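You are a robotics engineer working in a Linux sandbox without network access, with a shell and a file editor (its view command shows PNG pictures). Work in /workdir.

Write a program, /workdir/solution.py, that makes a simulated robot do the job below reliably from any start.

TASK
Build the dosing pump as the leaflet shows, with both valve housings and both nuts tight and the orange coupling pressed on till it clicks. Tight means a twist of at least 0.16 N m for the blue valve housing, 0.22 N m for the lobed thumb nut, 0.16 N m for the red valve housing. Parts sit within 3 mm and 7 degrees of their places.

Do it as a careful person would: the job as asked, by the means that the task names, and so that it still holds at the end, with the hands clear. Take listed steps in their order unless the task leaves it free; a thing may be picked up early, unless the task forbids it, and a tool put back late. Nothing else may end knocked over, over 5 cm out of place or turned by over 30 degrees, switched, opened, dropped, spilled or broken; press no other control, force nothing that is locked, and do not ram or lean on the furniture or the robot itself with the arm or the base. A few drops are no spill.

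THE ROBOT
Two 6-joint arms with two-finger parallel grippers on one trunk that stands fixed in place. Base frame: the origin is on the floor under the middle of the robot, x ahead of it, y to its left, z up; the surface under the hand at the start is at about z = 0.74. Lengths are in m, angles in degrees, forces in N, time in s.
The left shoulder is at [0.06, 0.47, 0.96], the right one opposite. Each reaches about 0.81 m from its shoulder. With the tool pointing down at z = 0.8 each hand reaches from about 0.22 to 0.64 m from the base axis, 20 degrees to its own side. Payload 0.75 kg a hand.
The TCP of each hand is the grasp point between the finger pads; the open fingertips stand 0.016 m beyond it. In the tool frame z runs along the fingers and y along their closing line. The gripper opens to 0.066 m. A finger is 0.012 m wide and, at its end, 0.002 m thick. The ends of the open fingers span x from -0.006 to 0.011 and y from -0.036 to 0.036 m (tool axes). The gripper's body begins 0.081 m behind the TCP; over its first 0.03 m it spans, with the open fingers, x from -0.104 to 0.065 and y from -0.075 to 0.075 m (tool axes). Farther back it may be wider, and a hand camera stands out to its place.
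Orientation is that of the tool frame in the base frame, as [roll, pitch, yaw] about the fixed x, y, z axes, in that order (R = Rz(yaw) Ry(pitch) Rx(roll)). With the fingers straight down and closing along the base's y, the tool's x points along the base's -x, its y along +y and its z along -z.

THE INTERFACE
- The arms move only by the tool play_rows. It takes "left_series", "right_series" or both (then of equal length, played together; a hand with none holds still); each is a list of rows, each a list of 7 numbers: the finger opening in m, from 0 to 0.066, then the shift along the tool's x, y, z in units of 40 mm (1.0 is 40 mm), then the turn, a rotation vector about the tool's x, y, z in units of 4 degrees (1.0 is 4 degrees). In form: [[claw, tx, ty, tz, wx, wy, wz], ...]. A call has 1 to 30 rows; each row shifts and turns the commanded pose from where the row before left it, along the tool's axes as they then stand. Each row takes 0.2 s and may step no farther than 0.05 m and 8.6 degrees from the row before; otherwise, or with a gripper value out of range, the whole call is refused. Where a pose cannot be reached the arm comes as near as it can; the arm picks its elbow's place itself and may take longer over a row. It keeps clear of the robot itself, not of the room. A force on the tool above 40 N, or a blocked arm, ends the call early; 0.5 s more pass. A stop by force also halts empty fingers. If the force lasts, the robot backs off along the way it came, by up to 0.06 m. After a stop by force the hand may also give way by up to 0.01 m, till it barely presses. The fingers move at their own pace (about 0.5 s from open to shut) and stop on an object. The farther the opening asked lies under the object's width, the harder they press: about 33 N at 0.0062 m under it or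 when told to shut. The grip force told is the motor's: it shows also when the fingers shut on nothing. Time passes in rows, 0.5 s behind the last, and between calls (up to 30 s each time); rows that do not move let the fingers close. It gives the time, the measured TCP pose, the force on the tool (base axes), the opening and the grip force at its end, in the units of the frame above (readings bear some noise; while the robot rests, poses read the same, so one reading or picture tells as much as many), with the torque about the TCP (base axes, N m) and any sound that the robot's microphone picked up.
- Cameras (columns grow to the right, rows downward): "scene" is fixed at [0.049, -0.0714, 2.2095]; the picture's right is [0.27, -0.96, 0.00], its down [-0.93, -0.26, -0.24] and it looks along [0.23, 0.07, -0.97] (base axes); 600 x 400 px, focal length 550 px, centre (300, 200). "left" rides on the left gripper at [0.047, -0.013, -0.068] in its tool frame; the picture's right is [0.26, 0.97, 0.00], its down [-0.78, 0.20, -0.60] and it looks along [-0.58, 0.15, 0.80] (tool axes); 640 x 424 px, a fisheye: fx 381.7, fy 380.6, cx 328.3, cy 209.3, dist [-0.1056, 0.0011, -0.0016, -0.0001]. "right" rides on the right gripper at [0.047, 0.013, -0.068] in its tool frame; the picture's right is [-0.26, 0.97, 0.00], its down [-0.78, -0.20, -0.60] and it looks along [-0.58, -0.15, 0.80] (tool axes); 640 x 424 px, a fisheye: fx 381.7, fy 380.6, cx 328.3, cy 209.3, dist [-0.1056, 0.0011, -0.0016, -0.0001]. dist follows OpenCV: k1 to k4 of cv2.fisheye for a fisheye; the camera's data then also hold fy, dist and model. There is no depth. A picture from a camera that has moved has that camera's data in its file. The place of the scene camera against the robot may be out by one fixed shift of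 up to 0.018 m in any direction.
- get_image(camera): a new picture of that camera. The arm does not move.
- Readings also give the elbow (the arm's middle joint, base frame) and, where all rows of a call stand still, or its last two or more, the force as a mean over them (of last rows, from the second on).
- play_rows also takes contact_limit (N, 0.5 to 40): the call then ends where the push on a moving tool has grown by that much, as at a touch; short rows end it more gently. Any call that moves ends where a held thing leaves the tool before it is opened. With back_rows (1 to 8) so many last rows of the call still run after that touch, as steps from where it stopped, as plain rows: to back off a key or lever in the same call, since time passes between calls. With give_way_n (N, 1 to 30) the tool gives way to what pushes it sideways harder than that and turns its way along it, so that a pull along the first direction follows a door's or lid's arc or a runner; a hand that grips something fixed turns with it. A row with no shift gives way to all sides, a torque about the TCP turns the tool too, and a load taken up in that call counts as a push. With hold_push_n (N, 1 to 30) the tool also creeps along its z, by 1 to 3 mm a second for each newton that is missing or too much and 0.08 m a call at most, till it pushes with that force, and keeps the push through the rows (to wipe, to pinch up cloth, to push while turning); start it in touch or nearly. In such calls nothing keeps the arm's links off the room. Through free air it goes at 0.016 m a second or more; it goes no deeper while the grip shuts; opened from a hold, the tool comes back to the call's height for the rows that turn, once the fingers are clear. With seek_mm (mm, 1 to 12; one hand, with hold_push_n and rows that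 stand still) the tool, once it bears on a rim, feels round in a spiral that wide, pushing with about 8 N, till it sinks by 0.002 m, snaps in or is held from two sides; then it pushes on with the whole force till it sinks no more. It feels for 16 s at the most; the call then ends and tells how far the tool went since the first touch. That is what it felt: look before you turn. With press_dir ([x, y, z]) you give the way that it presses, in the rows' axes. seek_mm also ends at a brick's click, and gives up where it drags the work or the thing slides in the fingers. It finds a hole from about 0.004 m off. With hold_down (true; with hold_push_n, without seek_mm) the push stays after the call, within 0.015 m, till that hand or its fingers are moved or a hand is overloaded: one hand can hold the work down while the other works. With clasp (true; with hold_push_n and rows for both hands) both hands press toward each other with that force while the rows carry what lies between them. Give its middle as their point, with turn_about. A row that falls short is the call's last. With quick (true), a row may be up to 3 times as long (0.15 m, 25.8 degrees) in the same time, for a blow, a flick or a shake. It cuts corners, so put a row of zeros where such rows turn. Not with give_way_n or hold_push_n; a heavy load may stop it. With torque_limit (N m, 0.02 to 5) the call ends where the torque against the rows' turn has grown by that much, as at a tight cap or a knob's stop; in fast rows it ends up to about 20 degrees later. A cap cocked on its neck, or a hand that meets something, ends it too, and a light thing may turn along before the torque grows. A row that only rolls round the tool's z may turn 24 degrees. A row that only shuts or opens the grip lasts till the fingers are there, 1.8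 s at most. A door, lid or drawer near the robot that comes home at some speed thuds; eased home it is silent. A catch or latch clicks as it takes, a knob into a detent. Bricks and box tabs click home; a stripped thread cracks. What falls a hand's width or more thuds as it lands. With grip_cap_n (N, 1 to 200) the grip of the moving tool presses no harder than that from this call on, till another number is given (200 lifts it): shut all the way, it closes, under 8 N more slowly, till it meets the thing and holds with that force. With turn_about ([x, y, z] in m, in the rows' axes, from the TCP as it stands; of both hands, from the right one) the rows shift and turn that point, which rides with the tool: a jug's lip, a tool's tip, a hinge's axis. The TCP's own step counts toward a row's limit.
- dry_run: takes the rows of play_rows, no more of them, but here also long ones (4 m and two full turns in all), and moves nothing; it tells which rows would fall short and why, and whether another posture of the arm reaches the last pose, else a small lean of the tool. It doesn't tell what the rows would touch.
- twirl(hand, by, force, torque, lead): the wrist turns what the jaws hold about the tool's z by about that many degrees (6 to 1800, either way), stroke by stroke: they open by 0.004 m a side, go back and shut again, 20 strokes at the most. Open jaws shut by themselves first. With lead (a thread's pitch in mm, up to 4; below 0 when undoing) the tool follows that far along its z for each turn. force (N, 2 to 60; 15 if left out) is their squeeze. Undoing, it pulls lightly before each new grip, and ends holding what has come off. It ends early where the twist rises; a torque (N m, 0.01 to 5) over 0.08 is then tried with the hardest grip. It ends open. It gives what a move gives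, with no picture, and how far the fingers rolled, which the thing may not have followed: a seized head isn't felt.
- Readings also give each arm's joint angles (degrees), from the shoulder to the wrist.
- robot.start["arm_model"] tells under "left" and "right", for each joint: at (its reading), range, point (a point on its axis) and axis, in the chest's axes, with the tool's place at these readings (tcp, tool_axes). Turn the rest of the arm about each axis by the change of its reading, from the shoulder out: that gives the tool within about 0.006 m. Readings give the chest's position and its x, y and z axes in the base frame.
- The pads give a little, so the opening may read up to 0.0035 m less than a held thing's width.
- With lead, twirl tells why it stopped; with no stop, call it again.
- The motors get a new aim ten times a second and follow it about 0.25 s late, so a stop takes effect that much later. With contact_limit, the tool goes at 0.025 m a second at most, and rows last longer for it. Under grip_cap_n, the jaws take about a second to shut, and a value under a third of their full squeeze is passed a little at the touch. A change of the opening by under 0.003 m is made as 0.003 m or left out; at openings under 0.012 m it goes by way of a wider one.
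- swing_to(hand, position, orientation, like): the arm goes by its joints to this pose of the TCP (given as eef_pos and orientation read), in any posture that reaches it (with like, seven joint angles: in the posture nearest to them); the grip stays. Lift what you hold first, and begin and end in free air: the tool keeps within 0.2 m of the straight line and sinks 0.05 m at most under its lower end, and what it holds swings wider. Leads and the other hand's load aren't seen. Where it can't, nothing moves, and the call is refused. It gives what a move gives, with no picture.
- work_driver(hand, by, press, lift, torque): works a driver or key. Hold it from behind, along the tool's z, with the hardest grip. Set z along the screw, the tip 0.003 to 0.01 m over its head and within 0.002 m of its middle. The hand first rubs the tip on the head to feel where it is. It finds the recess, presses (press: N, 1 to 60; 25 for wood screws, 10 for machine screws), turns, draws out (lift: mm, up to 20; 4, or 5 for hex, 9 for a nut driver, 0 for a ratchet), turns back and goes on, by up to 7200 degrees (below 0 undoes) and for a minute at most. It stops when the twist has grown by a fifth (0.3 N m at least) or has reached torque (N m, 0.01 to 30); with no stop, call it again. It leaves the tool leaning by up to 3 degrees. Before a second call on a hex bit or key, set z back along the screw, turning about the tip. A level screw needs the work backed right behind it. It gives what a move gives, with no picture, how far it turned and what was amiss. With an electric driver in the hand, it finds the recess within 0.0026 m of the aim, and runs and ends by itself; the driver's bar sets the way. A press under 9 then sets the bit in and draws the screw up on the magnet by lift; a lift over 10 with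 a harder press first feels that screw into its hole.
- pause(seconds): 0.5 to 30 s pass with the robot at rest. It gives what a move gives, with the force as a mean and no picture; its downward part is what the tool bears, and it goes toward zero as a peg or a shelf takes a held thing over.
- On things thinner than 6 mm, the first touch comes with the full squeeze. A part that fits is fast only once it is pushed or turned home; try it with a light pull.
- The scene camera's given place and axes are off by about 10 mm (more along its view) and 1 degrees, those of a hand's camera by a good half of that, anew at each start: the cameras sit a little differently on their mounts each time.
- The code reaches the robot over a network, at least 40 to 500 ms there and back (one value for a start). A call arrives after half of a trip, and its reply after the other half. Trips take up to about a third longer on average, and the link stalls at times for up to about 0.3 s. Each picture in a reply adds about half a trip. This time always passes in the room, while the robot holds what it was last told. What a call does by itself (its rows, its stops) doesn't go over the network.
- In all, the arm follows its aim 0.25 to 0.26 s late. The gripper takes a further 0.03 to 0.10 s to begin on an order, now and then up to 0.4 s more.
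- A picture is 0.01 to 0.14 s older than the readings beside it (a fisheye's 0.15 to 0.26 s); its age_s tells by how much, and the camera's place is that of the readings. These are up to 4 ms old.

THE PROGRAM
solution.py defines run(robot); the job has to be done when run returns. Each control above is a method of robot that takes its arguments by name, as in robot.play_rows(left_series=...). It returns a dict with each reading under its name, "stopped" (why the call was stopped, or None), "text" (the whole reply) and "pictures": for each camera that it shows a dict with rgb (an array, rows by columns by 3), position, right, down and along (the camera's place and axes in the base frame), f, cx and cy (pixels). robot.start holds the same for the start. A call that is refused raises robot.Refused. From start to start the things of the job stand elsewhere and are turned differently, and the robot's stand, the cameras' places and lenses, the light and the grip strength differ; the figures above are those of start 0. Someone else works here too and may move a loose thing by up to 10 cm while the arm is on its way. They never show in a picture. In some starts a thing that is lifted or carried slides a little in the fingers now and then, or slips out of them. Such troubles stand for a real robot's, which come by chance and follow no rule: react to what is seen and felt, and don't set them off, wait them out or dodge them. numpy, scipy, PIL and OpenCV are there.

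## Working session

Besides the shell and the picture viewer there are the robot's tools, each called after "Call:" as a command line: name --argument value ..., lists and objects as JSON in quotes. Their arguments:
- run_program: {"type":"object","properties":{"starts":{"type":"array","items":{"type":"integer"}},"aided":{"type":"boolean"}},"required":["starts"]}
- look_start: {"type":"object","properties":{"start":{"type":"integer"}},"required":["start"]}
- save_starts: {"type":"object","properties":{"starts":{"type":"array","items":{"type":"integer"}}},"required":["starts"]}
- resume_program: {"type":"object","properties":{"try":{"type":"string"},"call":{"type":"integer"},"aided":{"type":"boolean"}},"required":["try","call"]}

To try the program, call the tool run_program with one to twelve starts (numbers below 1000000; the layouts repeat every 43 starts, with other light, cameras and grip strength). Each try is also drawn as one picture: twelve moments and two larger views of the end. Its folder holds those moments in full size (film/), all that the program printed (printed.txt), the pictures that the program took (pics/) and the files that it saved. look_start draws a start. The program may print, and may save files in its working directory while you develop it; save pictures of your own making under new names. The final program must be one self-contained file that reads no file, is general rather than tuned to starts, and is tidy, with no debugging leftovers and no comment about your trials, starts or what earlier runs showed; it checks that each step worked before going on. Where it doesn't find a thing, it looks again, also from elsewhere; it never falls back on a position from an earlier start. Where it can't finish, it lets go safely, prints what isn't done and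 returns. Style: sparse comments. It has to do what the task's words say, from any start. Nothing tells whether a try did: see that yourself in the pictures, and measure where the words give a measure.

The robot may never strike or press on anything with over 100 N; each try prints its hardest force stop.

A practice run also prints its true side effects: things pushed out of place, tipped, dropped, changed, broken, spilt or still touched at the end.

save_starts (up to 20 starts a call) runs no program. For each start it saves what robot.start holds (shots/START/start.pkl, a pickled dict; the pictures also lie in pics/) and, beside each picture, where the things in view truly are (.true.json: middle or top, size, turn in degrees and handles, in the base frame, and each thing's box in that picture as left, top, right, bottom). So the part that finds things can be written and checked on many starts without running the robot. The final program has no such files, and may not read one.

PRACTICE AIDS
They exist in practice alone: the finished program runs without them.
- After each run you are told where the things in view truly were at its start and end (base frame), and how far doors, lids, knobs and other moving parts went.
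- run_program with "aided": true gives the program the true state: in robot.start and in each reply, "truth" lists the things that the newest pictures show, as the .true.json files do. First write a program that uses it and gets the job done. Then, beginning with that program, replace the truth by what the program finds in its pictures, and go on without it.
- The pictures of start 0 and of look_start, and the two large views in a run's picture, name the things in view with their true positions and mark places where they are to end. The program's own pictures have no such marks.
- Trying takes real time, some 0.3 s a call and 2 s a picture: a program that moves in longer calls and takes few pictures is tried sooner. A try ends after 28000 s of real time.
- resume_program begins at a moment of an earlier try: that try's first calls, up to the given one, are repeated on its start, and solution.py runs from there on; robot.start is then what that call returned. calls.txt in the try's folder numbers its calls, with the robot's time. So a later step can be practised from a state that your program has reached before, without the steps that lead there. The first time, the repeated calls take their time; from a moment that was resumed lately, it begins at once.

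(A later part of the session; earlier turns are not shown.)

Call:
run_program --starts '[1000,1003,1007,1010,1014,1017,1020,1023,1034,1037,1040,1042]'

```text
start 1000: the program ran to its end; ended at 2417 s after 1367 calls; force stops 1, the hardest at 49 N; side effects: none; picture: runs/066_start1000/film.png
truly, at the start (base frame, m): valve seat middle [0.339, 0.026, 0.75], turned 86.0 degrees; valve ball middle [0.439, 0.392, 0.748], turned -36.0 degrees; ball cage middle [0.492, 0.318, 0.751], turned -147.0 degrees; brass spacer middle [0.507, -0.022, 0.745], turned -55.0 degrees; valve seat middle [0.282, 0.136, 0.75], turned -147.0 degrees; valve ball middle [0.445, 0.228, 0.748], turned -156.0 degrees; ball cage middle [0.31, 0.233, 0.751], turned -62.0 degrees; brass spacer middle [0.537, 0.127, 0.745], turned 47.0 degrees; barrel seal middle [0.549, 0.541, 0.744], turned 107.0 degrees; pump barrel middle [0.342, 0.1, 0.777], turned -169.0 degrees; pump piston middle [0.531, -0.239, 0.805], turned 103.0 degrees; rod gland middle [0.281, -0.027, 0.757], turned 25.0 degrees; pump yoke middle [0.326, -0.254, 0.745], turned -171.0 degrees; stroke sleeve middle [0.335, -0.14, 0.751], turned 31.0 degrees; blue valve housing middle [0.52, 0.418, 0.765], turned 97.0 degrees; lobed thumb nut middle [0.347, -0.364, 0.752], turned -31.0 degrees
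truly, at the end (base frame, m): brass spacer middle [0.408, 0.012, 0.874], turned -97.0 degrees; barrel seal middle [0.409, 0.059, 0.772], turned 5.0 degrees; pump barrel middle [0.409, 0.059, 0.813], turned 143.0 degrees; rod gland middle [0.409, 0.059, 0.859], turned 38.0 degrees; pump yoke middle [0.409, 0.06, 0.863], turned 88.0 degrees; stroke sleeve middle [0.409, 0.059, 0.887], turned 9.0 degrees; blue valve housing middle [0.413, 0.161, 0.794], turned 65.0 degrees; lobed thumb nut middle [0.408, 0.011, 0.891], turned -72.0 degrees; red valve housing middle [0.407, -0.043, 0.803], turned -23.0 degrees; lobed thumb nut middle [0.411, 0.107, 0.89], turned 15.0 degrees; rod coupling middle [0.409, 0.059, 0.914], turned 169.0 degrees; ball rest middle [0.395, 0.275, 0.744], turned -90.0 degrees
Done: seat.
Done: ball.
Done: cage.
Done: blue housing.
Done: red housing.
Done: seal.
Done: barrel.
Done: piston.
Done: gland.
Done: yoke.
Done: spacer.
Done: nut.
Done: sleeve.
Done: coupling.
The pump is built.

start 1003: the program ran to its end; ended at 3052 s after 1649 calls; force stops 2, the hardest at 44 N; side effects: none; picture: runs/066_start1003/film.png
truly, at the start (base frame, m): valve seat middle [0.368, 0.028, 0.75], turned -32.0 degrees; valve ball middle [0.605, -0.017, 0.748], turned 136.0 degrees; ball cage middle [0.302, -0.086, 0.751], turned 35.0 degrees; brass spacer middle [0.544, -0.151, 0.745], turned -35.0 degrees; valve seat middle [0.523, 0.333, 0.75], turned 45.0 degrees; valve ball middle [0.359, 0.155, 0.748], turned -83.0 degrees; ball cage middle [0.575, 0.085, 0.751], turned 159.0 degrees; brass spacer middle [0.701, -0.298, 0.745], turned -31.0 degrees; barrel seal middle [0.361, 0.226, 0.744], turned -122.0 degrees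; pump barrel middle [0.458, 0.295, 0.777], turned 139.0 degrees; pump piston middle [0.493, -0.304, 0.805], turned -35.0 degrees; rod gland middle [0.416, -0.493, 0.757], turned -57.0 degrees; pump yoke middle [0.379, -0.294, 0.745], turned -112.0 degrees; stroke sleeve middle [0.492, -0.367, 0.751], turned -47.0 degrees; blue valve housing middle [0.646, 0.165, 0.765], turned -101.0 degrees; lobed thumb nut middle [0.409, -0.165, 0.752], turned -79.0 degrees
truly, at the end (base frame, m): brass spacer middle [0.477, -0.003, 0.873], turned -128.0 degrees; brass spacer middle [0.475, -0.099, 0.874], turned -98.0 degrees; barrel seal middle [0.476, -0.051, 0.772], turned 145.0 degrees; pump barrel middle [0.476, -0.051, 0.813], turned -172.0 degrees; pump piston middle [0.477, -0.051, 0.847], turned 1.0 degrees; rod gland middle [0.476, -0.051, 0.859], turned -54.0 degrees; pump yoke middle [0.476, -0.05, 0.863], turned -91.0 degrees; stroke sleeve middle [0.476, -0.051, 0.887], turned 111.0 degrees; blue valve housing middle [0.478, 0.051, 0.794], turned -103.0 degrees; lobed thumb nut middle [0.477, -0.003, 0.89], turned 170.0 degrees; red valve housing middle [0.475, -0.153, 0.803], turned 114.0 degrees; lobed thumb nut middle [0.476, -0.099, 0.891], turned -15.0 degrees; rod coupling middle [0.476, -0.051, 0.915], turned 115.0 degrees
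Done: seat.
Done: ball.
Done: cage.
Done: blue housing.
Done: red housing.
Done: seal.
Done: barrel.
Trouble: the piston has slid in the fingers.
Done: piston.
Trouble: the gland has slid in the fingers.
Trouble: the gland is no longer there.
Done: gland.
Done: yoke.
Done: spacer.
Done: nut.
Done: sleeve.
Done: coupling.
The pump is built.

start 1007: the program ran to its end; ended at 2013 s after 1391 calls; force stops 2, the hardest at 47 N; side effects: none; picture: runs/066_start1007/film.png
truly, at the start (base frame, m): valve seat middle [0.427, 0.419, 0.75], turned -13.0 degrees; valve ball middle [0.361, 0.081, 0.748], turned -82.0 degrees; ball cage middle [0.244, -0.03, 0.751], turned -41.0 degrees; brass spacer middle [0.437, -0.254, 0.745], turned 90.0 degrees; valve seat middle [0.532, 0.085, 0.75], turned -87.0 degrees; valve ball middle [0.305, 0.265, 0.748], turned -104.0 degrees; ball cage middle [0.514, 0.222, 0.751], turned 117.0 degrees; brass spacer middle [0.591, -0.218, 0.745], turned -29.0 degrees; barrel seal middle [0.365, 0.394, 0.744], turned -37.0 degrees; pump barrel middle [0.27, 0.351, 0.777], turned 42.0 degrees; pump piston middle [0.257, 0.158, 0.805], turned 147.0 degrees; rod gland middle [0.602, 0.057, 0.757], turned -63.0 degrees; pump yoke middle [0.338, -0.461, 0.745], turned 17.0 degrees; stroke sleeve middle [0.511, 0.139, 0.751], turned -65.0 degrees; blue valve housing middle [0.578, 0.304, 0.765], turned -150.0 degrees; lobed thumb nut middle [0.292, 0.045, 0.752], turned 160.0 degrees
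truly, at the end (base frame, m): brass spacer middle [0.428, 0.001, 0.873], turned 46.0 degrees; barrel seal middle [0.428, 0.05, 0.772], turned 102.0 degrees; pump barrel middle [0.428, 0.05, 0.813], turned -6.0 degrees; rod gland middle [0.427, 0.05, 0.859], turned -114.0 degrees; pump yoke middle [0.428, 0.05, 0.863], turned -91.0 degrees; stroke sleeve middle [0.428, 0.05, 0.887], turned -34.0 degrees; blue valve housing middle [0.43, 0.151, 0.794], turned -163.0 degrees; lobed thumb nut middle [0.429, 0.097, 0.891], turned -28.0 degrees; red valve housing middle [0.426, -0.052, 0.803], turned -13.0 degrees; lobed thumb nut middle [0.427, 0.001, 0.89], turned -146.0 degrees; rod coupling middle [0.427, 0.05, 0.916], turned -18.0 degrees; ball rest middle [0.395, 0.275, 0.744], turned -90.0 degrees
Done: seat.
Done: ball.
Done: cage.
Done: blue housing.
Done: red housing.
Done: seal.
Trouble: the barrel is no longer there.
Done: barrel.
Done: piston.
Done: gland.
Done: yoke.
Done: spacer.
Done: nut.
Done: sleeve.
Done: coupling.
The pump is built.

start 1010: the program ran to its end; ended at 1962 s after 1295 calls; force stops 0; side effects: none; picture: runs/066_start1010/film.png
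truly, at the start (base frame, m): valve seat middle [0.377, 0.368, 0.75], turned -128.0 degrees; valve ball middle [0.45, -0.007, 0.748], turned -179.0 degrees; ball cage middle [0.341, 0.446, 0.751], turned -77.0 degrees; brass spacer middle [0.223, -0.29, 0.745], turned 78.0 degrees; valve seat middle [0.449, 0.31, 0.75], turned -25.0 degrees; valve ball middle [0.315, 0.057, 0.748], turned -43.0 degrees; ball cage middle [0.272, 0.346, 0.751], turned 130.0 degrees; brass spacer middle [0.453, 0.027, 0.745], turned -2.0 degrees; barrel seal middle [0.243, 0.137, 0.744], turned -16.0 degrees; pump barrel middle [0.419, 0.234, 0.777], turned -3.0 degrees; pump piston middle [0.234, 0.049, 0.805], turned 82.0 degrees; rod gland middle [0.357, -0.386, 0.757], turned -156.0 degrees; pump yoke middle [0.42, -0.27, 0.745], turned -18.0 degrees; stroke sleeve middle [0.52, 0.006, 0.751], turned 50.0 degrees; blue valve housing middle [0.266, 0.423, 0.765], turned 43.0 degrees; lobed thumb nut middle [0.302, -0.282, 0.752], turned -113.0 degrees
truly, at the end (base frame, m): brass spacer middle [0.38, 0.002, 0.873], turned -120.0 degrees; barrel seal middle [0.381, 0.05, 0.772], turned 130.0 degrees; pump barrel middle [0.381, 0.05, 0.813], turned -52.0 degrees; rod gland middle [0.381, 0.05, 0.859], turned -2.0 degrees; pump yoke middle [0.381, 0.049, 0.863], turned 90.0 degrees; stroke sleeve middle [0.381, 0.05, 0.887], turned 42.0 degrees; blue valve housing middle [0.381, 0.152, 0.794], turned 115.0 degrees; lobed thumb nut middle [0.38, 0.002, 0.891], turned -168.0 degrees; red valve housing middle [0.38, -0.052, 0.803], turned -172.0 degrees; lobed thumb nut middle [0.381, 0.098, 0.891], turned -133.0 degrees; rod coupling middle [0.381, 0.05, 0.914], turned -170.0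 degrees; ball rest middle [0.345, 0.275, 0.744], turned -90.0 degrees
Done: seat.
Done: ball.
Done: cage.
Done: blue housing.
Trouble: the red housing is no longer there.
Done: red housing.
Done: seal.
Done: barrel.
Done: piston.
Done: gland.
Done: yoke.
Done: spacer.
Done: nut.
Done: sleeve.
Done: coupling.
The pump is built.

start 1014: the program ran to its end; ended at 2068 s after 1452 calls; force stops 2, the hardest at 45 N; side effects: none; picture: runs/066_start1014/film.png
truly, at the start (base frame, m): valve seat middle [0.505, 0.052, 0.75], turned -43.0 degrees; valve ball middle [0.608, 0.117, 0.748], turned 152.0 degrees; ball cage middle [0.388, 0.366, 0.751], turned 157.0 degrees; brass spacer middle [0.406, -0.458, 0.745], turned -116.0 degrees; valve seat middle [0.602, 0.354, 0.75], turned -98.0 degrees; valve ball middle [0.355, 0.009, 0.748], turned -61.0 degrees; ball cage middle [0.236, -0.059, 0.751], turned 41.0 degrees; brass spacer middle [0.34, -0.408, 0.745], turned -47.0 degrees; barrel seal middle [0.535, 0.337, 0.744], turned 179.0 degrees; pump barrel middle [0.515, 0.264, 0.777], turned 82.0 degrees; pump piston middle [0.343, -0.051, 0.805], turned 141.0 degrees; rod gland middle [0.323, -0.327, 0.757], turned 94.0 degrees; pump yoke middle [0.508, -0.472, 0.745], turned -133.0 degrees; stroke sleeve middle [0.539, -0.1, 0.751], turned -77.0 degrees; blue valve housing middle [0.274, 0.01, 0.765], turned 42.0 degrees; lobed thumb nut middle [0.473, -0.247, 0.752], turned -100.0 degrees
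truly, at the end (base frame, m): brass spacer middle [0.426, -0.099, 0.874], turned -64.0 degrees; brass spacer middle [0.428, -0.003, 0.873], turned -108.0 degrees; barrel seal middle [0.427, -0.051, 0.772], turned -176.0 degrees; pump barrel middle [0.427, -0.051, 0.813], turned 30.0 degrees; pump piston middle [0.427, -0.051, 0.847], turned 135.0 degrees; rod gland middle [0.427, -0.051, 0.859], turned 44.0 degrees; pump yoke middle [0.427, -0.05, 0.863], turned -91.0 degrees; stroke sleeve middle [0.426, -0.051, 0.887], turned -71.0 degrees; blue valve housing middle [0.429, 0.051, 0.794], turned 109.0 degrees; lobed thumb nut middle [0.428, -0.003, 0.89], turned 173.0 degrees; red valve housing middle [0.426, -0.153, 0.803], turned 109.0 degrees; lobed thumb nut middle [0.426, -0.099, 0.891], turned -63.0 degrees; rod coupling middle [0.426, -0.051, 0.915], turned 112.0 degrees
Done: seat.
Done: ball.
Done: cage.
Done: blue housing.
Done: red housing.
Done: seal.
Done: barrel.
Done: piston.
Done: gland.
Done: yoke.
Done: spacer.
Done: nut.
Done: sleeve.
Done: coupling.
The pump is built.

start 1017: the program ran to its end; ended at 2300 s after 1372 calls; force stops 1, the hardest at 46 N; side effects: none; picture: runs/066_start1017/film.png
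truly, at the start (base frame, m): valve seat middle [0.523, 0.199, 0.75], turned -43.0 degrees; valve ball middle [0.339, 0.308, 0.748], turned 61.0 degrees; ball cage middle [0.567, 0.108, 0.751], turned 167.0 degrees; brass spacer middle [0.505, 0.079, 0.745], turned 61.0 degrees; valve seat middle [0.263, -0.004, 0.75], turned 131.0 degrees; valve ball middle [0.487, 0.022, 0.748], turned 3.0 degrees; ball cage middle [0.351, 0.123, 0.751], turned 106.0 degrees; brass spacer middle [0.311, 0.049, 0.745], turned -83.0 degrees; barrel seal middle [0.352, 0.184, 0.744], turned -3.0 degrees; pump barrel middle [0.494, 0.263, 0.777], turned -97.0 degrees; pump piston middle [0.359, -0.437, 0.805], turned 137.0 degrees; rod gland middle [0.494, -0.179, 0.757], turned 46.0 degrees; pump yoke middle [0.321, -0.285, 0.745], turned 109.0 degrees; stroke sleeve middle [0.334, -0.063, 0.751], turned 178.0 degrees; blue valve housing middle [0.487, 0.369, 0.765], turned -72.0 degrees; lobed thumb nut middle [0.546, 0.001, 0.752], turned -87.0 degrees
truly, at the end (base frame, m): brass spacer middle [0.41, 0.011, 0.874], turned 171.0 degrees; barrel seal middle [0.412, 0.059, 0.772], turned -44.0 degrees; pump barrel middle [0.412, 0.059, 0.813], turned -160.0 degrees; pump piston middle [0.412, 0.059, 0.847], turned -65.0 degrees; rod gland middle [0.412, 0.059, 0.859], turned -161.0 degrees; pump yoke middle [0.412, 0.059, 0.863], turned -91.0 degrees; stroke sleeve middle [0.412, 0.059, 0.887], turned 127.0 degrees; blue valve housing middle [0.413, 0.161, 0.794], turned -97.0 degrees; lobed thumb nut middle [0.412, 0.107, 0.891], turned 170.0 degrees; red valve housing middle [0.41, -0.043, 0.803], turned -110.0 degrees; lobed thumb nut middle [0.411, 0.011, 0.891], turned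 60.0 degrees; rod coupling middle [0.412, 0.059, 0.914], turned 136.0 degrees; ball rest middle [0.395, 0.275, 0.744], turned -90.0 degrees
Done: seat.
Done: ball.
Done: cage.
Done: blue housing.
Done: red housing.
Done: seal.
Done: barrel.
Done: piston.
Done: gland.
Done: yoke.
Done: spacer.
Done: nut.
Done: sleeve.
Done: coupling.
The pump is built.

start 1020: the program ran to its end; ended at 2689 s after 1544 calls; force stops 0; side effects: none; picture: runs/066_start1020/film.png
truly, at the start (base frame, m): valve seat middle [0.638, -0.109, 0.75], turned -97.0 degrees; valve ball middle [0.3, -0.365, 0.748], turned 179.0 degrees; ball cage middle [0.594, -0.002, 0.751], turned 9.0 degrees; brass spacer middle [0.498, -0.405, 0.745], turned -57.0 degrees; valve seat middle [0.206, -0.041, 0.75], turned -105.0 degrees; valve ball middle [0.34, 0.089, 0.748], turned -164.0 degrees; ball cage middle [0.309, 0.024, 0.751], turned 168.0 degrees; brass spacer middle [0.49, -0.488, 0.745], turned 155.0 degrees; barrel seal middle [0.397, 0.131, 0.744], turned -52.0 degrees; pump barrel middle [0.242, -0.165, 0.777], turned -68.0 degrees; pump piston middle [0.335, -0.698, 0.805], turned -135.0 degrees; rod gland middle [0.457, -0.657, 0.757], turned -3.0 degrees; pump yoke middle [0.236, -0.331, 0.745], turned -93.0 degrees; stroke sleeve middle [0.27, -0.435, 0.751], turned 22.0 degrees; blue valve housing middle [0.254, 0.137, 0.765], turned 135.0 degrees; lobed thumb nut middle [0.343, -0.52, 0.752], turned 156.0 degrees
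truly, at the end (base frame, m): valve seat middle [0.373, -0.403, 0.783], turned -18.0 degrees; valve ball middle [0.373, -0.403, 0.796], turned -52.0 degrees; ball cage middle [0.366, -0.199, 0.801], turned -20.0 degrees; brass spacer middle [0.371, -0.349, 0.874], turned -51.0 degrees; valve seat middle [0.366, -0.199, 0.783], turned 15.0 degrees; valve ball middle [0.366, -0.199, 0.796], turned 97.0 degrees; ball cage middle [0.373, -0.403, 0.801], turned 162.0 degrees; brass spacer middle [0.368, -0.253, 0.873], turned -168.0 degrees; barrel seal middle [0.369, -0.301, 0.772], turned 21.0 degrees; pump barrel middle [0.37, -0.301, 0.813], turned -17.0 degrees; pump piston middle [0.369, -0.301, 0.847], turned -65.0 degrees; rod gland middle [0.369, -0.301, 0.859], turned 45.0 degrees; pump yoke middle [0.369, -0.301, 0.863], turned -88.0 degrees; stroke sleeve middle [0.369, -0.3, 0.887], turned 61.0 degrees; blue valve housing middle [0.367, -0.199, 0.794], turned 3.0 degrees; lobed thumb nut middle [0.371, -0.349, 0.891], turned 56.0 degrees
Done: seat.
Done: ball.
Trouble: the cage is no longer there.
Done: cage.
Done: blue housing.
Done: red housing.
Done: seal.
Done: barrel.
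Done: piston.
Done: gland.
Done: yoke.
Done: spacer.
Trouble: the nut does not go in.
Trouble: the place for the nut is not free.
Trouble: the place for the nut is not free.
Trouble: the nut does not stand.
Done: nut.
Done: sleeve.
Done: coupling.
The pump is built.

start 1023: the program ran to its end; ended at 2370 s after 1321 calls; force stops 0; side effects: none; picture: runs/066_start1023/film.png
truly, at the start (base frame, m): valve seat middle [0.442, 0.189, 0.75], turned 65.0 degrees; valve ball middle [0.551, 0.133, 0.748], turned 59.0 degrees; ball cage middle [0.638, -0.121, 0.751], turned -136.0 degrees; brass spacer middle [0.575, -0.053, 0.745], turned 152.0 degrees; valve seat middle [0.478, 0.261, 0.75], turned -116.0 degrees; valve ball middle [0.463, -0.312, 0.748], turned -76.0 degrees; ball cage middle [0.339, -0.1, 0.751], turned -176.0 degrees; brass spacer middle [0.519, -0.464, 0.745], turned 102.0 degrees; barrel seal middle [0.319, 0.33, 0.744], turned 59.0 degrees; pump barrel middle [0.367, 0.123, 0.777], turned -110.0 degrees; pump piston middle [0.386, -0.4, 0.805], turned -87.0 degrees; rod gland middle [0.627, -0.357, 0.757], turned -159.0 degrees; pump yoke middle [0.409, -0.528, 0.745], turned -100.0 degrees; stroke sleeve middle [0.563, -0.573, 0.751], turned 77.0 degrees; blue valve housing middle [0.402, -0.042, 0.765], turned 90.0 degrees; lobed thumb nut middle [0.583, -0.458, 0.752], turned -128.0 degrees
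truly, at the end (base frame, m): brass spacer middle [0.48, -0.102, 0.873], turned -167.0 degrees; brass spacer middle [0.48, -0.198, 0.874], turned 160.0 degrees; barrel seal middle [0.481, -0.15, 0.772], turned 97.0 degrees; pump barrel middle [0.48, -0.15, 0.813], turned -99.0 degrees; pump piston middle [0.48, -0.15, 0.847], turned -64.0 degrees; rod gland middle [0.48, -0.15, 0.859], turned -98.0 degrees; pump yoke middle [0.48, -0.151, 0.863], turned -90.0 degrees; stroke sleeve middle [0.48, -0.15, 0.887], turned 121.0 degrees; blue valve housing middle [0.481, -0.048, 0.794], turned 118.0 degrees; lobed thumb nut middle [0.481, -0.102, 0.89], turned 153.0 degrees; red valve housing middle [0.48, -0.252, 0.803], turned -12.0 degrees; lobed thumb nut middle [0.48, -0.198, 0.891], turned 69.0 degrees; rod coupling middle [0.48, -0.15, 0.914], turned 57.0 degrees
Trouble: the spacer is no longer there.
Done: seat.
Done: ball.
Done: cage.
Done: blue housing.
Done: red housing.
Done: seal.
Done: barrel.
Done: piston.
Done: gland.
Done: yoke.
Done: spacer.
Done: nut.
Done: sleeve.
Done: coupling.
The pump is built.

start 1034: the program ran to its end; ended at 1985 s after 1349 calls; force stops 1, the hardest at 43 N; side effects: none; picture: runs/066_start1034/film.png
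truly, at the start (base frame, m): valve seat middle [0.538, 0.331, 0.75], turned 175.0 degrees; valve ball middle [0.391, 0.139, 0.748], turned -33.0 degrees; ball cage middle [0.24, 0.278, 0.751], turned 66.0 degrees; brass spacer middle [0.434, -0.212, 0.745], turned 47.0 degrees; valve seat middle [0.311, 0.288, 0.75], turned 179.0 degrees; valve ball middle [0.515, -0.033, 0.748], turned 49.0 degrees; ball cage middle [0.279, 0.183, 0.751], turned -10.0 degrees; brass spacer middle [0.55, -0.272, 0.745], turned -23.0 degrees; barrel seal middle [0.523, 0.104, 0.744], turned 59.0 degrees; pump barrel middle [0.432, 0.318, 0.777], turned -114.0 degrees; pump piston middle [0.479, 0.028, 0.805], turned -12.0 degrees; rod gland middle [0.542, -0.154, 0.757], turned -88.0 degrees; pump yoke middle [0.257, -0.471, 0.745], turned 132.0 degrees; stroke sleeve middle [0.285, -0.046, 0.751], turned -24.0 degrees; blue valve housing middle [0.405, 0.392, 0.765], turned 70.0 degrees; lobed thumb nut middle [0.246, -0.102, 0.752], turned -11.0 degrees
truly, at the end (base frame, m): brass spacer middle [0.38, -0.002, 0.874], turned 8.0 degrees; brass spacer middle [0.379, -0.098, 0.873], turned 10.0 degrees; barrel seal middle [0.38, -0.05, 0.772], turned 156.0 degrees; pump barrel middle [0.38, -0.05, 0.813], turned -173.0 degrees; pump piston middle [0.379, -0.05, 0.847], turned -29.0 degrees; rod gland middle [0.38, -0.05, 0.859], turned -66.0 degrees; pump yoke middle [0.38, -0.05, 0.863], turned 89.0 degrees; stroke sleeve middle [0.38, -0.05, 0.887], turned -52.0 degrees; blue valve housing middle [0.38, 0.052, 0.794], turned 165.0 degrees; lobed thumb nut middle [0.379, -0.098, 0.891], turned -28.0 degrees; red valve housing middle [0.378, -0.152, 0.803], turned -3.0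 degrees; lobed thumb nut middle [0.38, -0.002, 0.891], turned 11.0 degrees; rod coupling middle [0.38, -0.05, 0.914], turned -36.0 degrees
Trouble: the seat is no longer there.
Done: seat.
Done: ball.
Done: cage.
Done: blue housing.
Done: red housing.
Done: seal.
Done: barrel.
Done: piston.
Done: gland.
Done: yoke.
Done: spacer.
Done: nut.
Done: sleeve.
Done: coupling.
The pump is built.

start 1037: the program ran to its end; ended at 2470 s after 1569 calls; force stops 4, the hardest at 47 N; side effects: none; picture: runs/066_start1037/film.png
truly, at the start (base frame, m): valve seat middle [0.315, 0.058, 0.75], turned 108.0 degrees; valve ball middle [0.404, -0.157, 0.748], turned 51.0 degrees; ball cage middle [0.37, -0.046, 0.751], turned -91.0 degrees; brass spacer middle [0.609, -0.065, 0.745], turned -47.0 degrees; valve seat middle [0.398, 0.011, 0.75], turned 74.0 degrees; valve ball middle [0.588, 0.033, 0.748], turned 31.0 degrees; ball cage middle [0.342, 0.107, 0.751], turned -27.0 degrees; brass spacer middle [0.579, -0.113, 0.745], turned -118.0 degrees; barrel seal middle [0.532, 0.405, 0.744], turned -164.0 degrees; pump barrel middle [0.35, 0.288, 0.777], turned -132.0 degrees; pump piston middle [0.455, -0.398, 0.805], turned 15.0 degrees; rod gland middle [0.362, -0.502, 0.757], turned 166.0 degrees; pump yoke middle [0.329, -0.302, 0.745], turned -93.0 degrees; stroke sleeve middle [0.479, -0.477, 0.751], turned 147.0 degrees; blue valve housing middle [0.435, 0.275, 0.765], turned 180.0 degrees; lobed thumb nut middle [0.59, -0.368, 0.752], turned -90.0 degrees
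truly, at the end (base frame, m): brass spacer middle [0.481, -0.002, 0.873], turned -120.0 degrees; brass spacer middle [0.48, -0.098, 0.874], turned -168.0 degrees; barrel seal middle [0.481, -0.05, 0.772], turned -65.0 degrees; pump barrel middle [0.481, -0.05, 0.813], turned -80.0 degrees; pump piston middle [0.481, -0.05, 0.847], turned 47.0 degrees; rod gland middle [0.481, -0.05, 0.859], turned 142.0 degrees; pump yoke middle [0.481, -0.049, 0.863], turned 89.0 degrees; stroke sleeve middle [0.481, -0.05, 0.887], turned -157.0 degrees; blue valve housing middle [0.481, 0.052, 0.794], turned 168.0 degrees; lobed thumb nut middle [0.481, -0.002, 0.89], turned 172.0 degrees; red valve housing middle [0.48, -0.152, 0.803], turned 119.0 degrees; lobed thumb nut middle [0.48, -0.098, 0.891], turned -128.0 degrees; rod coupling middle [0.481, -0.05, 0.915], turned 58.0 degrees
Done: seat.
Done: ball.
Done: cage.
Done: blue housing.
Done: red housing.
Done: seal.
Done: barrel.
Done: piston.
Done: gland.
Done: yoke.
Done: spacer.
Done: nut.
Done: sleeve.
Trouble: the coupling does not click.
Done: coupling.
The pump is built.

start 1040: the program ran to its end; ended at 560 s after 303 calls; force stops 0; side effects: none; picture: runs/066_start1040/film.png
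truly, at the start (base frame, m): valve seat middle [0.346, 0.186, 0.75], turned 133.0 degrees; valve ball middle [0.419, 0.109, 0.748], turned 97.0 degrees; ball cage middle [0.709, 0.269, 0.751], turned -106.0 degrees; brass spacer middle [0.443, -0.422, 0.745], turned 43.0 degrees; valve seat middle [0.633, 0.378, 0.75], turned 2.0 degrees; valve ball middle [0.49, 0.371, 0.748], turned 58.0 degrees; ball cage middle [0.404, 0.361, 0.751], turned 39.0 degrees; brass spacer middle [0.543, 0.097, 0.745], turned 83.0 degrees; barrel seal middle [0.522, 0.205, 0.744], turned 165.0 degrees; pump barrel middle [0.491, 0.477, 0.777], turned 176.0 degrees; pump piston middle [0.423, -0.517, 0.805], turned 88.0 degrees; rod gland middle [0.527, -0.431, 0.757], turned -129.0 degrees; pump yoke middle [0.388, -0.215, 0.745], turned -45.0 degrees; stroke sleeve middle [0.313, -0.454, 0.751], turned -139.0 degrees; blue valve housing middle [0.308, 0.284, 0.765], turned -139.0 degrees; lobed thumb nut middle [0.589, -0.352, 0.752], turned -72.0 degrees
truly, at the end (base frame, m): valve seat middle [0.48, -0.102, 0.783], turned -151.0 degrees; valve ball middle [0.48, -0.102, 0.796], turned 37.0 degrees; ball cage middle [0.768, 0.252, 0.751], turned -106.0 degrees; brass spacer middle [0.443, -0.422, 0.745], turned 43.0 degrees; valve seat middle [0.48, 0.102, 0.783], turned -21.0 degrees; ball cage middle [0.481, 0.102, 0.801], turned 11.0 degrees; barrel seal middle [0.522, 0.205, 0.744], turned 165.0 degrees; pump barrel middle [0.491, 0.477, 0.777], turned 176.0 degrees; pump piston middle [0.423, -0.517, 0.805], turned 88.0 degrees; rod gland middle [0.527, -0.431, 0.757], turned -129.0 degrees; pump yoke middle [0.388, -0.215, 0.745], turned -45.0 degrees; stroke sleeve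 middle [0.313, -0.454, 0.751], turned -139.0 degrees; blue valve housing middle [0.308, 0.284, 0.765], turned -139.0 degrees; lobed thumb nut middle [0.589, -0.352, 0.752], turned -72.0 degrees; red valve housing middle [0.64, 0.142, 0.761], turned 46.0 degrees; lobed thumb nut middle [0.629, -0.258, 0.752], turned 4.0 degrees
Done: seat.
Done: ball.
Trouble: the cage is no longer there.
Trouble: no way to bring the cage to its place.
Trouble: no way to bring the cage to its place.
Trouble: no way to bring the cage to its place.
Trouble: no way to bring the cage to its place.
Trouble: no way to bring the cage to its place.
Trouble: no way to bring the cage to its place.
Stopped: no way to bring the cage to its place. Not done: cage, blue housing, red housing, seal, barrel, piston, gland, yoke, spacer, nut, sleeve, coupling

start 1042: the program ran to its end; ended at 2279 s after 1482 calls; force stops 2, the hardest at 51 N; side effects: none; picture: runs/066_start1042/film.png
truly, at the start (base frame, m): valve seat middle [0.459, 0.249, 0.75], turned 143.0 degrees; valve ball middle [0.389, -0.094, 0.748], turned -108.0 degrees; ball cage middle [0.298, -0.107, 0.751], turned 40.0 degrees; brass spacer middle [0.583, -0.389, 0.745], turned 60.0 degrees; valve seat middle [0.579, -0.214, 0.75], turned 144.0 degrees; valve ball middle [0.344, -0.149, 0.748], turned -159.0 degrees; ball cage middle [0.691, 0.115, 0.751], turned -32.0 degrees; brass spacer middle [0.565, -0.604, 0.745], turned 106.0 degrees; barrel seal middle [0.446, 0.34, 0.744], turned -167.0 degrees; pump barrel middle [0.554, 0.172, 0.777], turned 150.0 degrees; pump piston middle [0.361, -0.206, 0.805], turned 150.0 degrees; rod gland middle [0.64, -0.451, 0.757], turned -57.0 degrees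; pump yoke middle [0.449, -0.468, 0.745], turned 96.0 degrees; stroke sleeve middle [0.567, 0.018, 0.751], turned -171.0 degrees; blue valve housing middle [0.364, 0.213, 0.765], turned -74.0 degrees; lobed thumb nut middle [0.526, -0.273, 0.752], turned -117.0 degrees
truly, at the end (base frame, m): brass spacer middle [0.48, -0.052, 0.873], turned 126.0 degrees; brass spacer middle [0.478, -0.148, 0.874], turned 163.0 degrees; barrel seal middle [0.479, -0.1, 0.772], turned 72.0 degrees; pump barrel middle [0.479, -0.101, 0.813], turned 139.0 degrees; pump piston middle [0.48, -0.101, 0.847], turned 153.0 degrees; pump yoke middle [0.479, -0.1, 0.863], turned -91.0 degrees; stroke sleeve middle [0.48, -0.1, 0.887], turned -60.0 degrees; blue valve housing middle [0.48, 0.002, 0.794], turned -164.0 degrees; lobed thumb nut middle [0.48, -0.052, 0.89], turned 128.0 degrees; red valve housing middle [0.479, -0.202, 0.803], turned 80.0 degrees; lobed thumb nut middle [0.479, -0.148, 0.891], turned 92.0 degrees; rod coupling middle [0.479, -0.101, 0.915], turned -133.0 degrees
Done: seat.
Done: ball.
Done: cage.
Done: blue housing.
Done: red housing.
Done: seal.
Done: barrel.
Done: piston.
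Done: gland.
Done: yoke.
Done: spacer.
Done: nut.
Done: sleeve.
Done: coupling.
The pump is built.
```

View /workdir/runs/066_start1020/film.png

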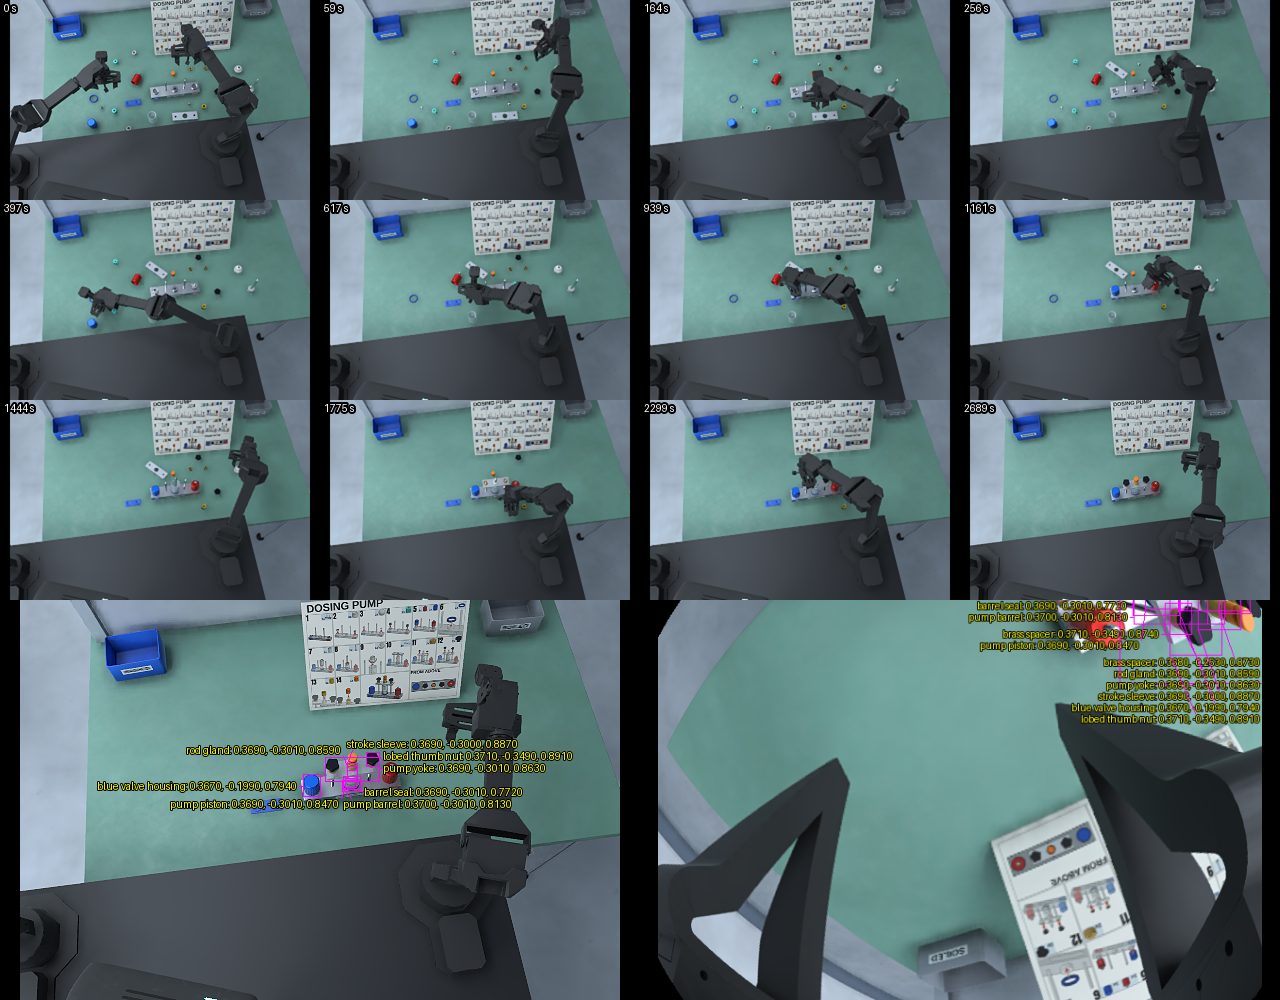

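View /workdir/runs/066_start1040/film.png

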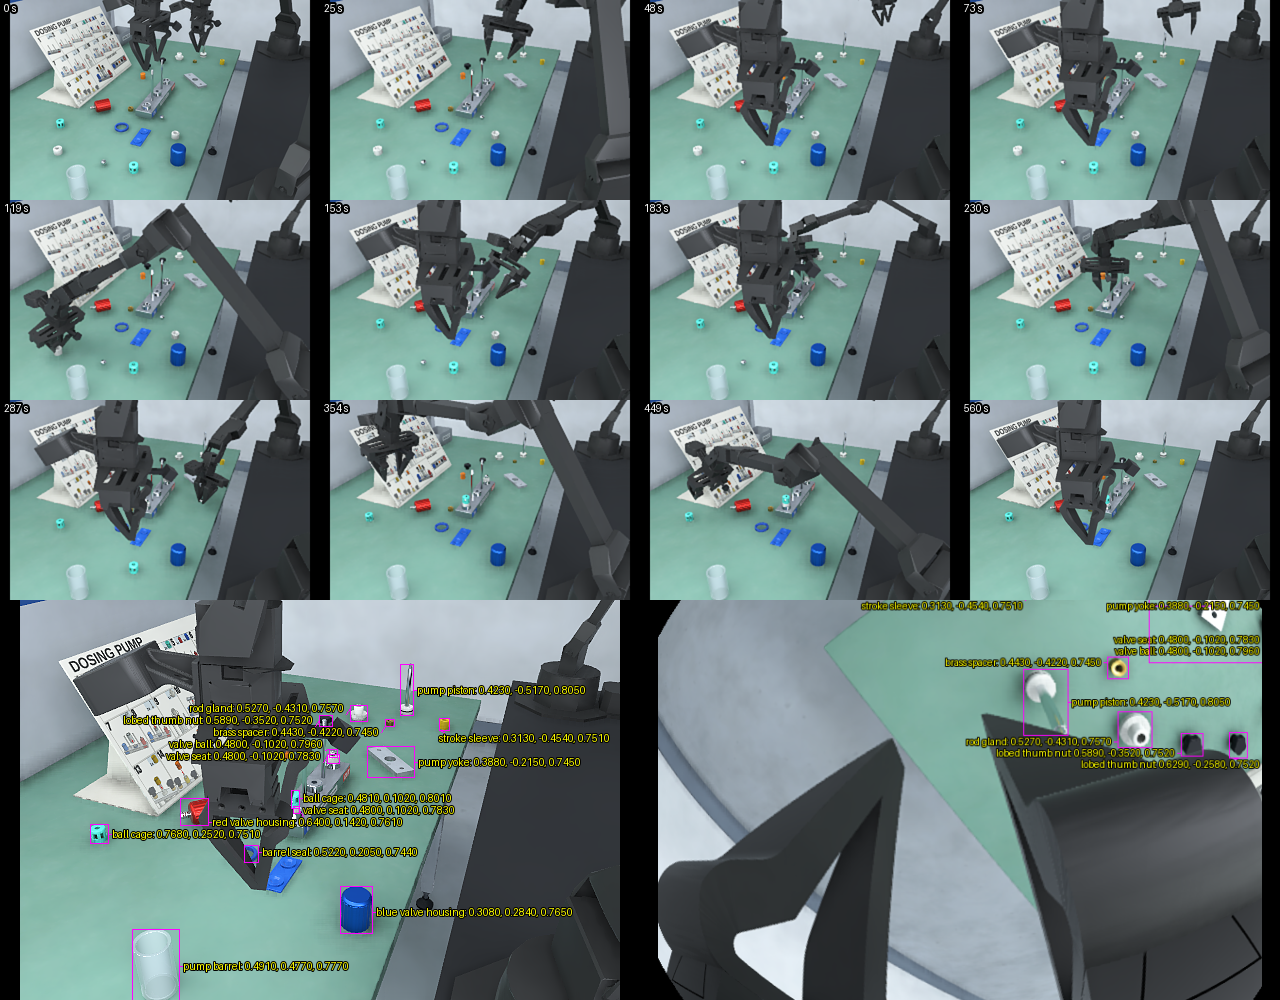

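```bash
cd /workdir; cp solution.py sol_066.py; cat dev/tr.py; cat dev/t_drop.py | head -80; ls runs/066_start1040 runs/066_start1040/pics | head -40
```

```text
# rebuilds the survey of a tidy run from its pictures
from rp import *
class Tidy(Run):
    def __init__(s,name):
        s.dir=f'/workdir/runs/{name}'
        pics=sorted([p for p in glob.glob(s.dir+'/pics/*.png') if not p.split('/')[-1].startswith('000')],key=lambda p:int(p.split('/')[-1].split('_')[0]))
        s.pic={int(p.split('/')[-1].split('_')[0]):p for p in pics}
    def job(s):
        f=s.dir+'/job.pkl'
        if not os.path.exists(f):
            job=Run('062_start217').job(0)
            for a in job.arms: a.error=np.zeros(18); a.calibrated=False
            views=[s.view(job,n) for n in sorted(s.pic)[:20]]
            found=calibrate(job.arms,views); ground=clutter(bare_mat(views),found)
            for b in found:
                if b.kind!='base': refine(views,b,[x for x in found if x is not b])
            pickle.dump(([a.error for a in job.arms],ground,[(b.kind,b.pose) for b in found]),open(f,'wb'))
        errors,ground,found=pickle.load(open(f,'rb')); job=Run('062_start217').job(0)
        for a,e in zip(job.arms,errors): a.error=e
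        job.ground=ground; job.loose=[Body(*b) for b in found if b[0]!='base']; job.base=[Body(*b) for b in found if b[0]=='base'][0]; job.origin=job.base.pose; job.fitted=[]
        job.todo={kind: list(step[0]) for kind, step in STEPS.items()}
        return job
    def done(s,job,*kinds):
        for k in kinds:
            job.loose=[b for b in job.loose if b.kind!=k]
            job.fitted+=[Body(k,job.spot(y,RESTS.get(k,STEPS[k][1]))) for y in job.todo[k]]; job.todo[k]=[]
def dummy(job):
    def relay(body,move): print('RELAY',body.kind,move.arm.name,round(move.cost,1),body.middle.round(),move.site.pose[:3,3].round(),'lean %.0f'%(lean(move.site.pose)/DEG)); body.pose=move.site.pose
    def pick(body,move): print('PICK',body.kind,move.arm.name,round(move.cost,1))
    job.relay=relay; job.pick=pick; job.unsure=False
    def haul(arm,handle,shift): print('HAUL',arm.name,handle.kind,shift.round()); return shift*[1,1,0]
    job.haul=haul; job.get_round=lambda *a:None
    def drag_base(shift):
        m=job.grip_on(job.haulers(shift),[Body('boss',job.spot(0,DECK))]); print('DRAG BASE',m.arm.name,shift.round()); job.move_base(shifted(job.base.pose,shift))
    job.drag_base=drag_base
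    def snatch(body):
        m=rough_grip(job.arms,body,job.room())
        if not m: return False
        T=plain(body)@m.grip; arm=m.arm; arm.joints=arm.solve(T); arm.read=arm.motor_pose(arm.joints); arm.held=body; arm.grasp=inv(T)@body.pose; arm.opening=20
        print('SHOVE',arm.name,round(m.cost,1),m.opening,'tilt %.0f'%(arm.tilt/DEG),'cos %.2f'%(T[:3,1]@body.pose[:3,2]),'roll %.2f'%T[2,1])
        def approach(T,*a): arm.joints=arm.solve(T); arm.read=arm.motor_pose(arm.joints)
        job.go=lambda *a:None; arm.approach=approach; arm.rise=lambda h:None; job.let_go=lambda *a:setattr(arm,'held',None)
        job.shed(arm); job.strays=[]; del arm.approach,arm.rise
        body.pose=lying(body.kind,body.middle,heading(body.pose[:,2])) if 0.7<lean(body.pose)<2.5 else standing(body.middle) if lean(body.pose)<1 else lying(body.kind,body.middle,0,np.pi)
        print('  now',body.middle.round()); return True
    job.snatch=snatch
    return job
# dry planning after made-up drops
from tr import *
import io,contextlib
RUNS=sorted(p.split('/')[-1] for p in glob.glob('/workdir/runs/06[02]_*')+glob.glob('/workdir/runs/053_*') if len(glob.glob(p+'/ck_*.pkl'))>13)
KS=['blue','red','red','seal','barrel','barrel','piston','gland','yoke','spacer','nut','nut','sleeve','coupling','cage','seat']
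def foot(b):
    h=np.zeros(CELLS,np.float32); stamp(h,b); return h>0
def case(seed):
    rng=np.random.default_rng(seed); name=RUNS[rng.integers(len(RUNS))]; kind=KS[rng.integers(len(KS))]; r=Run(name)
    cks=[c for c in r.cks if c['job']['todo'][kind] and not any(c['job']['todo'][k] for k in KINDS[:KINDS.index(kind)])]
    if not cks: return None
    job=r.job(cks[-1]['n']); bs=[b for b in job.loose if b.kind==kind]
    if not bs: return None
    b=bs[rng.integers(len(bs))]; goal=job.spot(job.todo[kind][0],0)[:3,3]
    taken=np.zeros(CELLS,bool)
    for o in job.around(b): taken|=foot(o)
    taken|=job.ground>TABLE+1
    for _ in range(50):
        p=b.middle+rng.random()**2.5*0.9*(goal-b.middle)+np.r_[rng.normal(0,20,2),0]
        poses=fallen(kind,p); up=not poses or rng.random()<0.3
        pose=standing(p,heading(b.pose[:,0])+rng.normal(0,0.3)) if up else poses[rng.integers(len(poses))]
        if not (foot(Body(kind,pose))&taken).any(): break
    else: return None
    if is_lying(pose):
        way=unit(cross(pose[:3,2],UP))*rng.choice([-1,1])
        for _ in range(int(rng.random()**2*50)):
            nx=shifted(pose,3*way)
            if (foot(Body(kind,nx))&taken).any(): break
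            pose=nx
    b.pose=pose
    if job.ground[cell(b.middle)]<TABLE: return None
    return name,kind,job,b
def attempt(seed,verbose=False):
    c=case(seed)
    if c is None: return
    name,kind,job,b=c; t0=time.time(); out=io.StringIO(); at=b.middle.round(); ln=lean(b.pose)/DEG; hd=heading(b.pose[:,2])/DEG
    with contextlib.redirect_stdout(sys.stdout if verbose else out):
        try: dummy(job); job.clear_ahead(kind); job.fetch(kind); ok='ok'
        except Trouble as t: ok='FAIL'
    o=out.getvalue()
    print(seed,ok,name,kind,at[:2],'lean %.0f/%.0f'%(ln,hd),'base',job.origin[:2,3].round(),'relays',o.count('RELAY'),'shoves',o.count('SHOVE'),'drags',o.count('DRAG'),'%.0fs'%(time.time()-t0),flush=True)
if __name__=='__main__':
    if sys.argv[1]=='v':
        sol.note=print
        for s in sys.argv[2:]: attempt(int(s),True)
    elif sys.argv[1]=='l':
        for s in sys.argv[2:]: attempt(int(s))
    else:
        for s in range(*map(int,sys.argv[1:4])): attempt(s)
runs/066_start1040:
calls.txt
film
film.png
pics
printed.txt
solution.py

runs/066_start1040/pics:
000_left.json
000_left.png
000_right.json
000_right.png
000_scene.json
000_scene.png
005_left.json
005_left.png
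008_left.json
008_left.png
010_left.json
010_left.png
013_left.json
013_left.png
015_left.json
015_left.png
018_left.json
018_left.png
020_left.json
020_left.png
023_left.json
023_left.png
025_left.json
025_left.png
028_left.json
028_left.png
032_right.json
032_right.png
034_right.json
034_right.png
037_right.json
```

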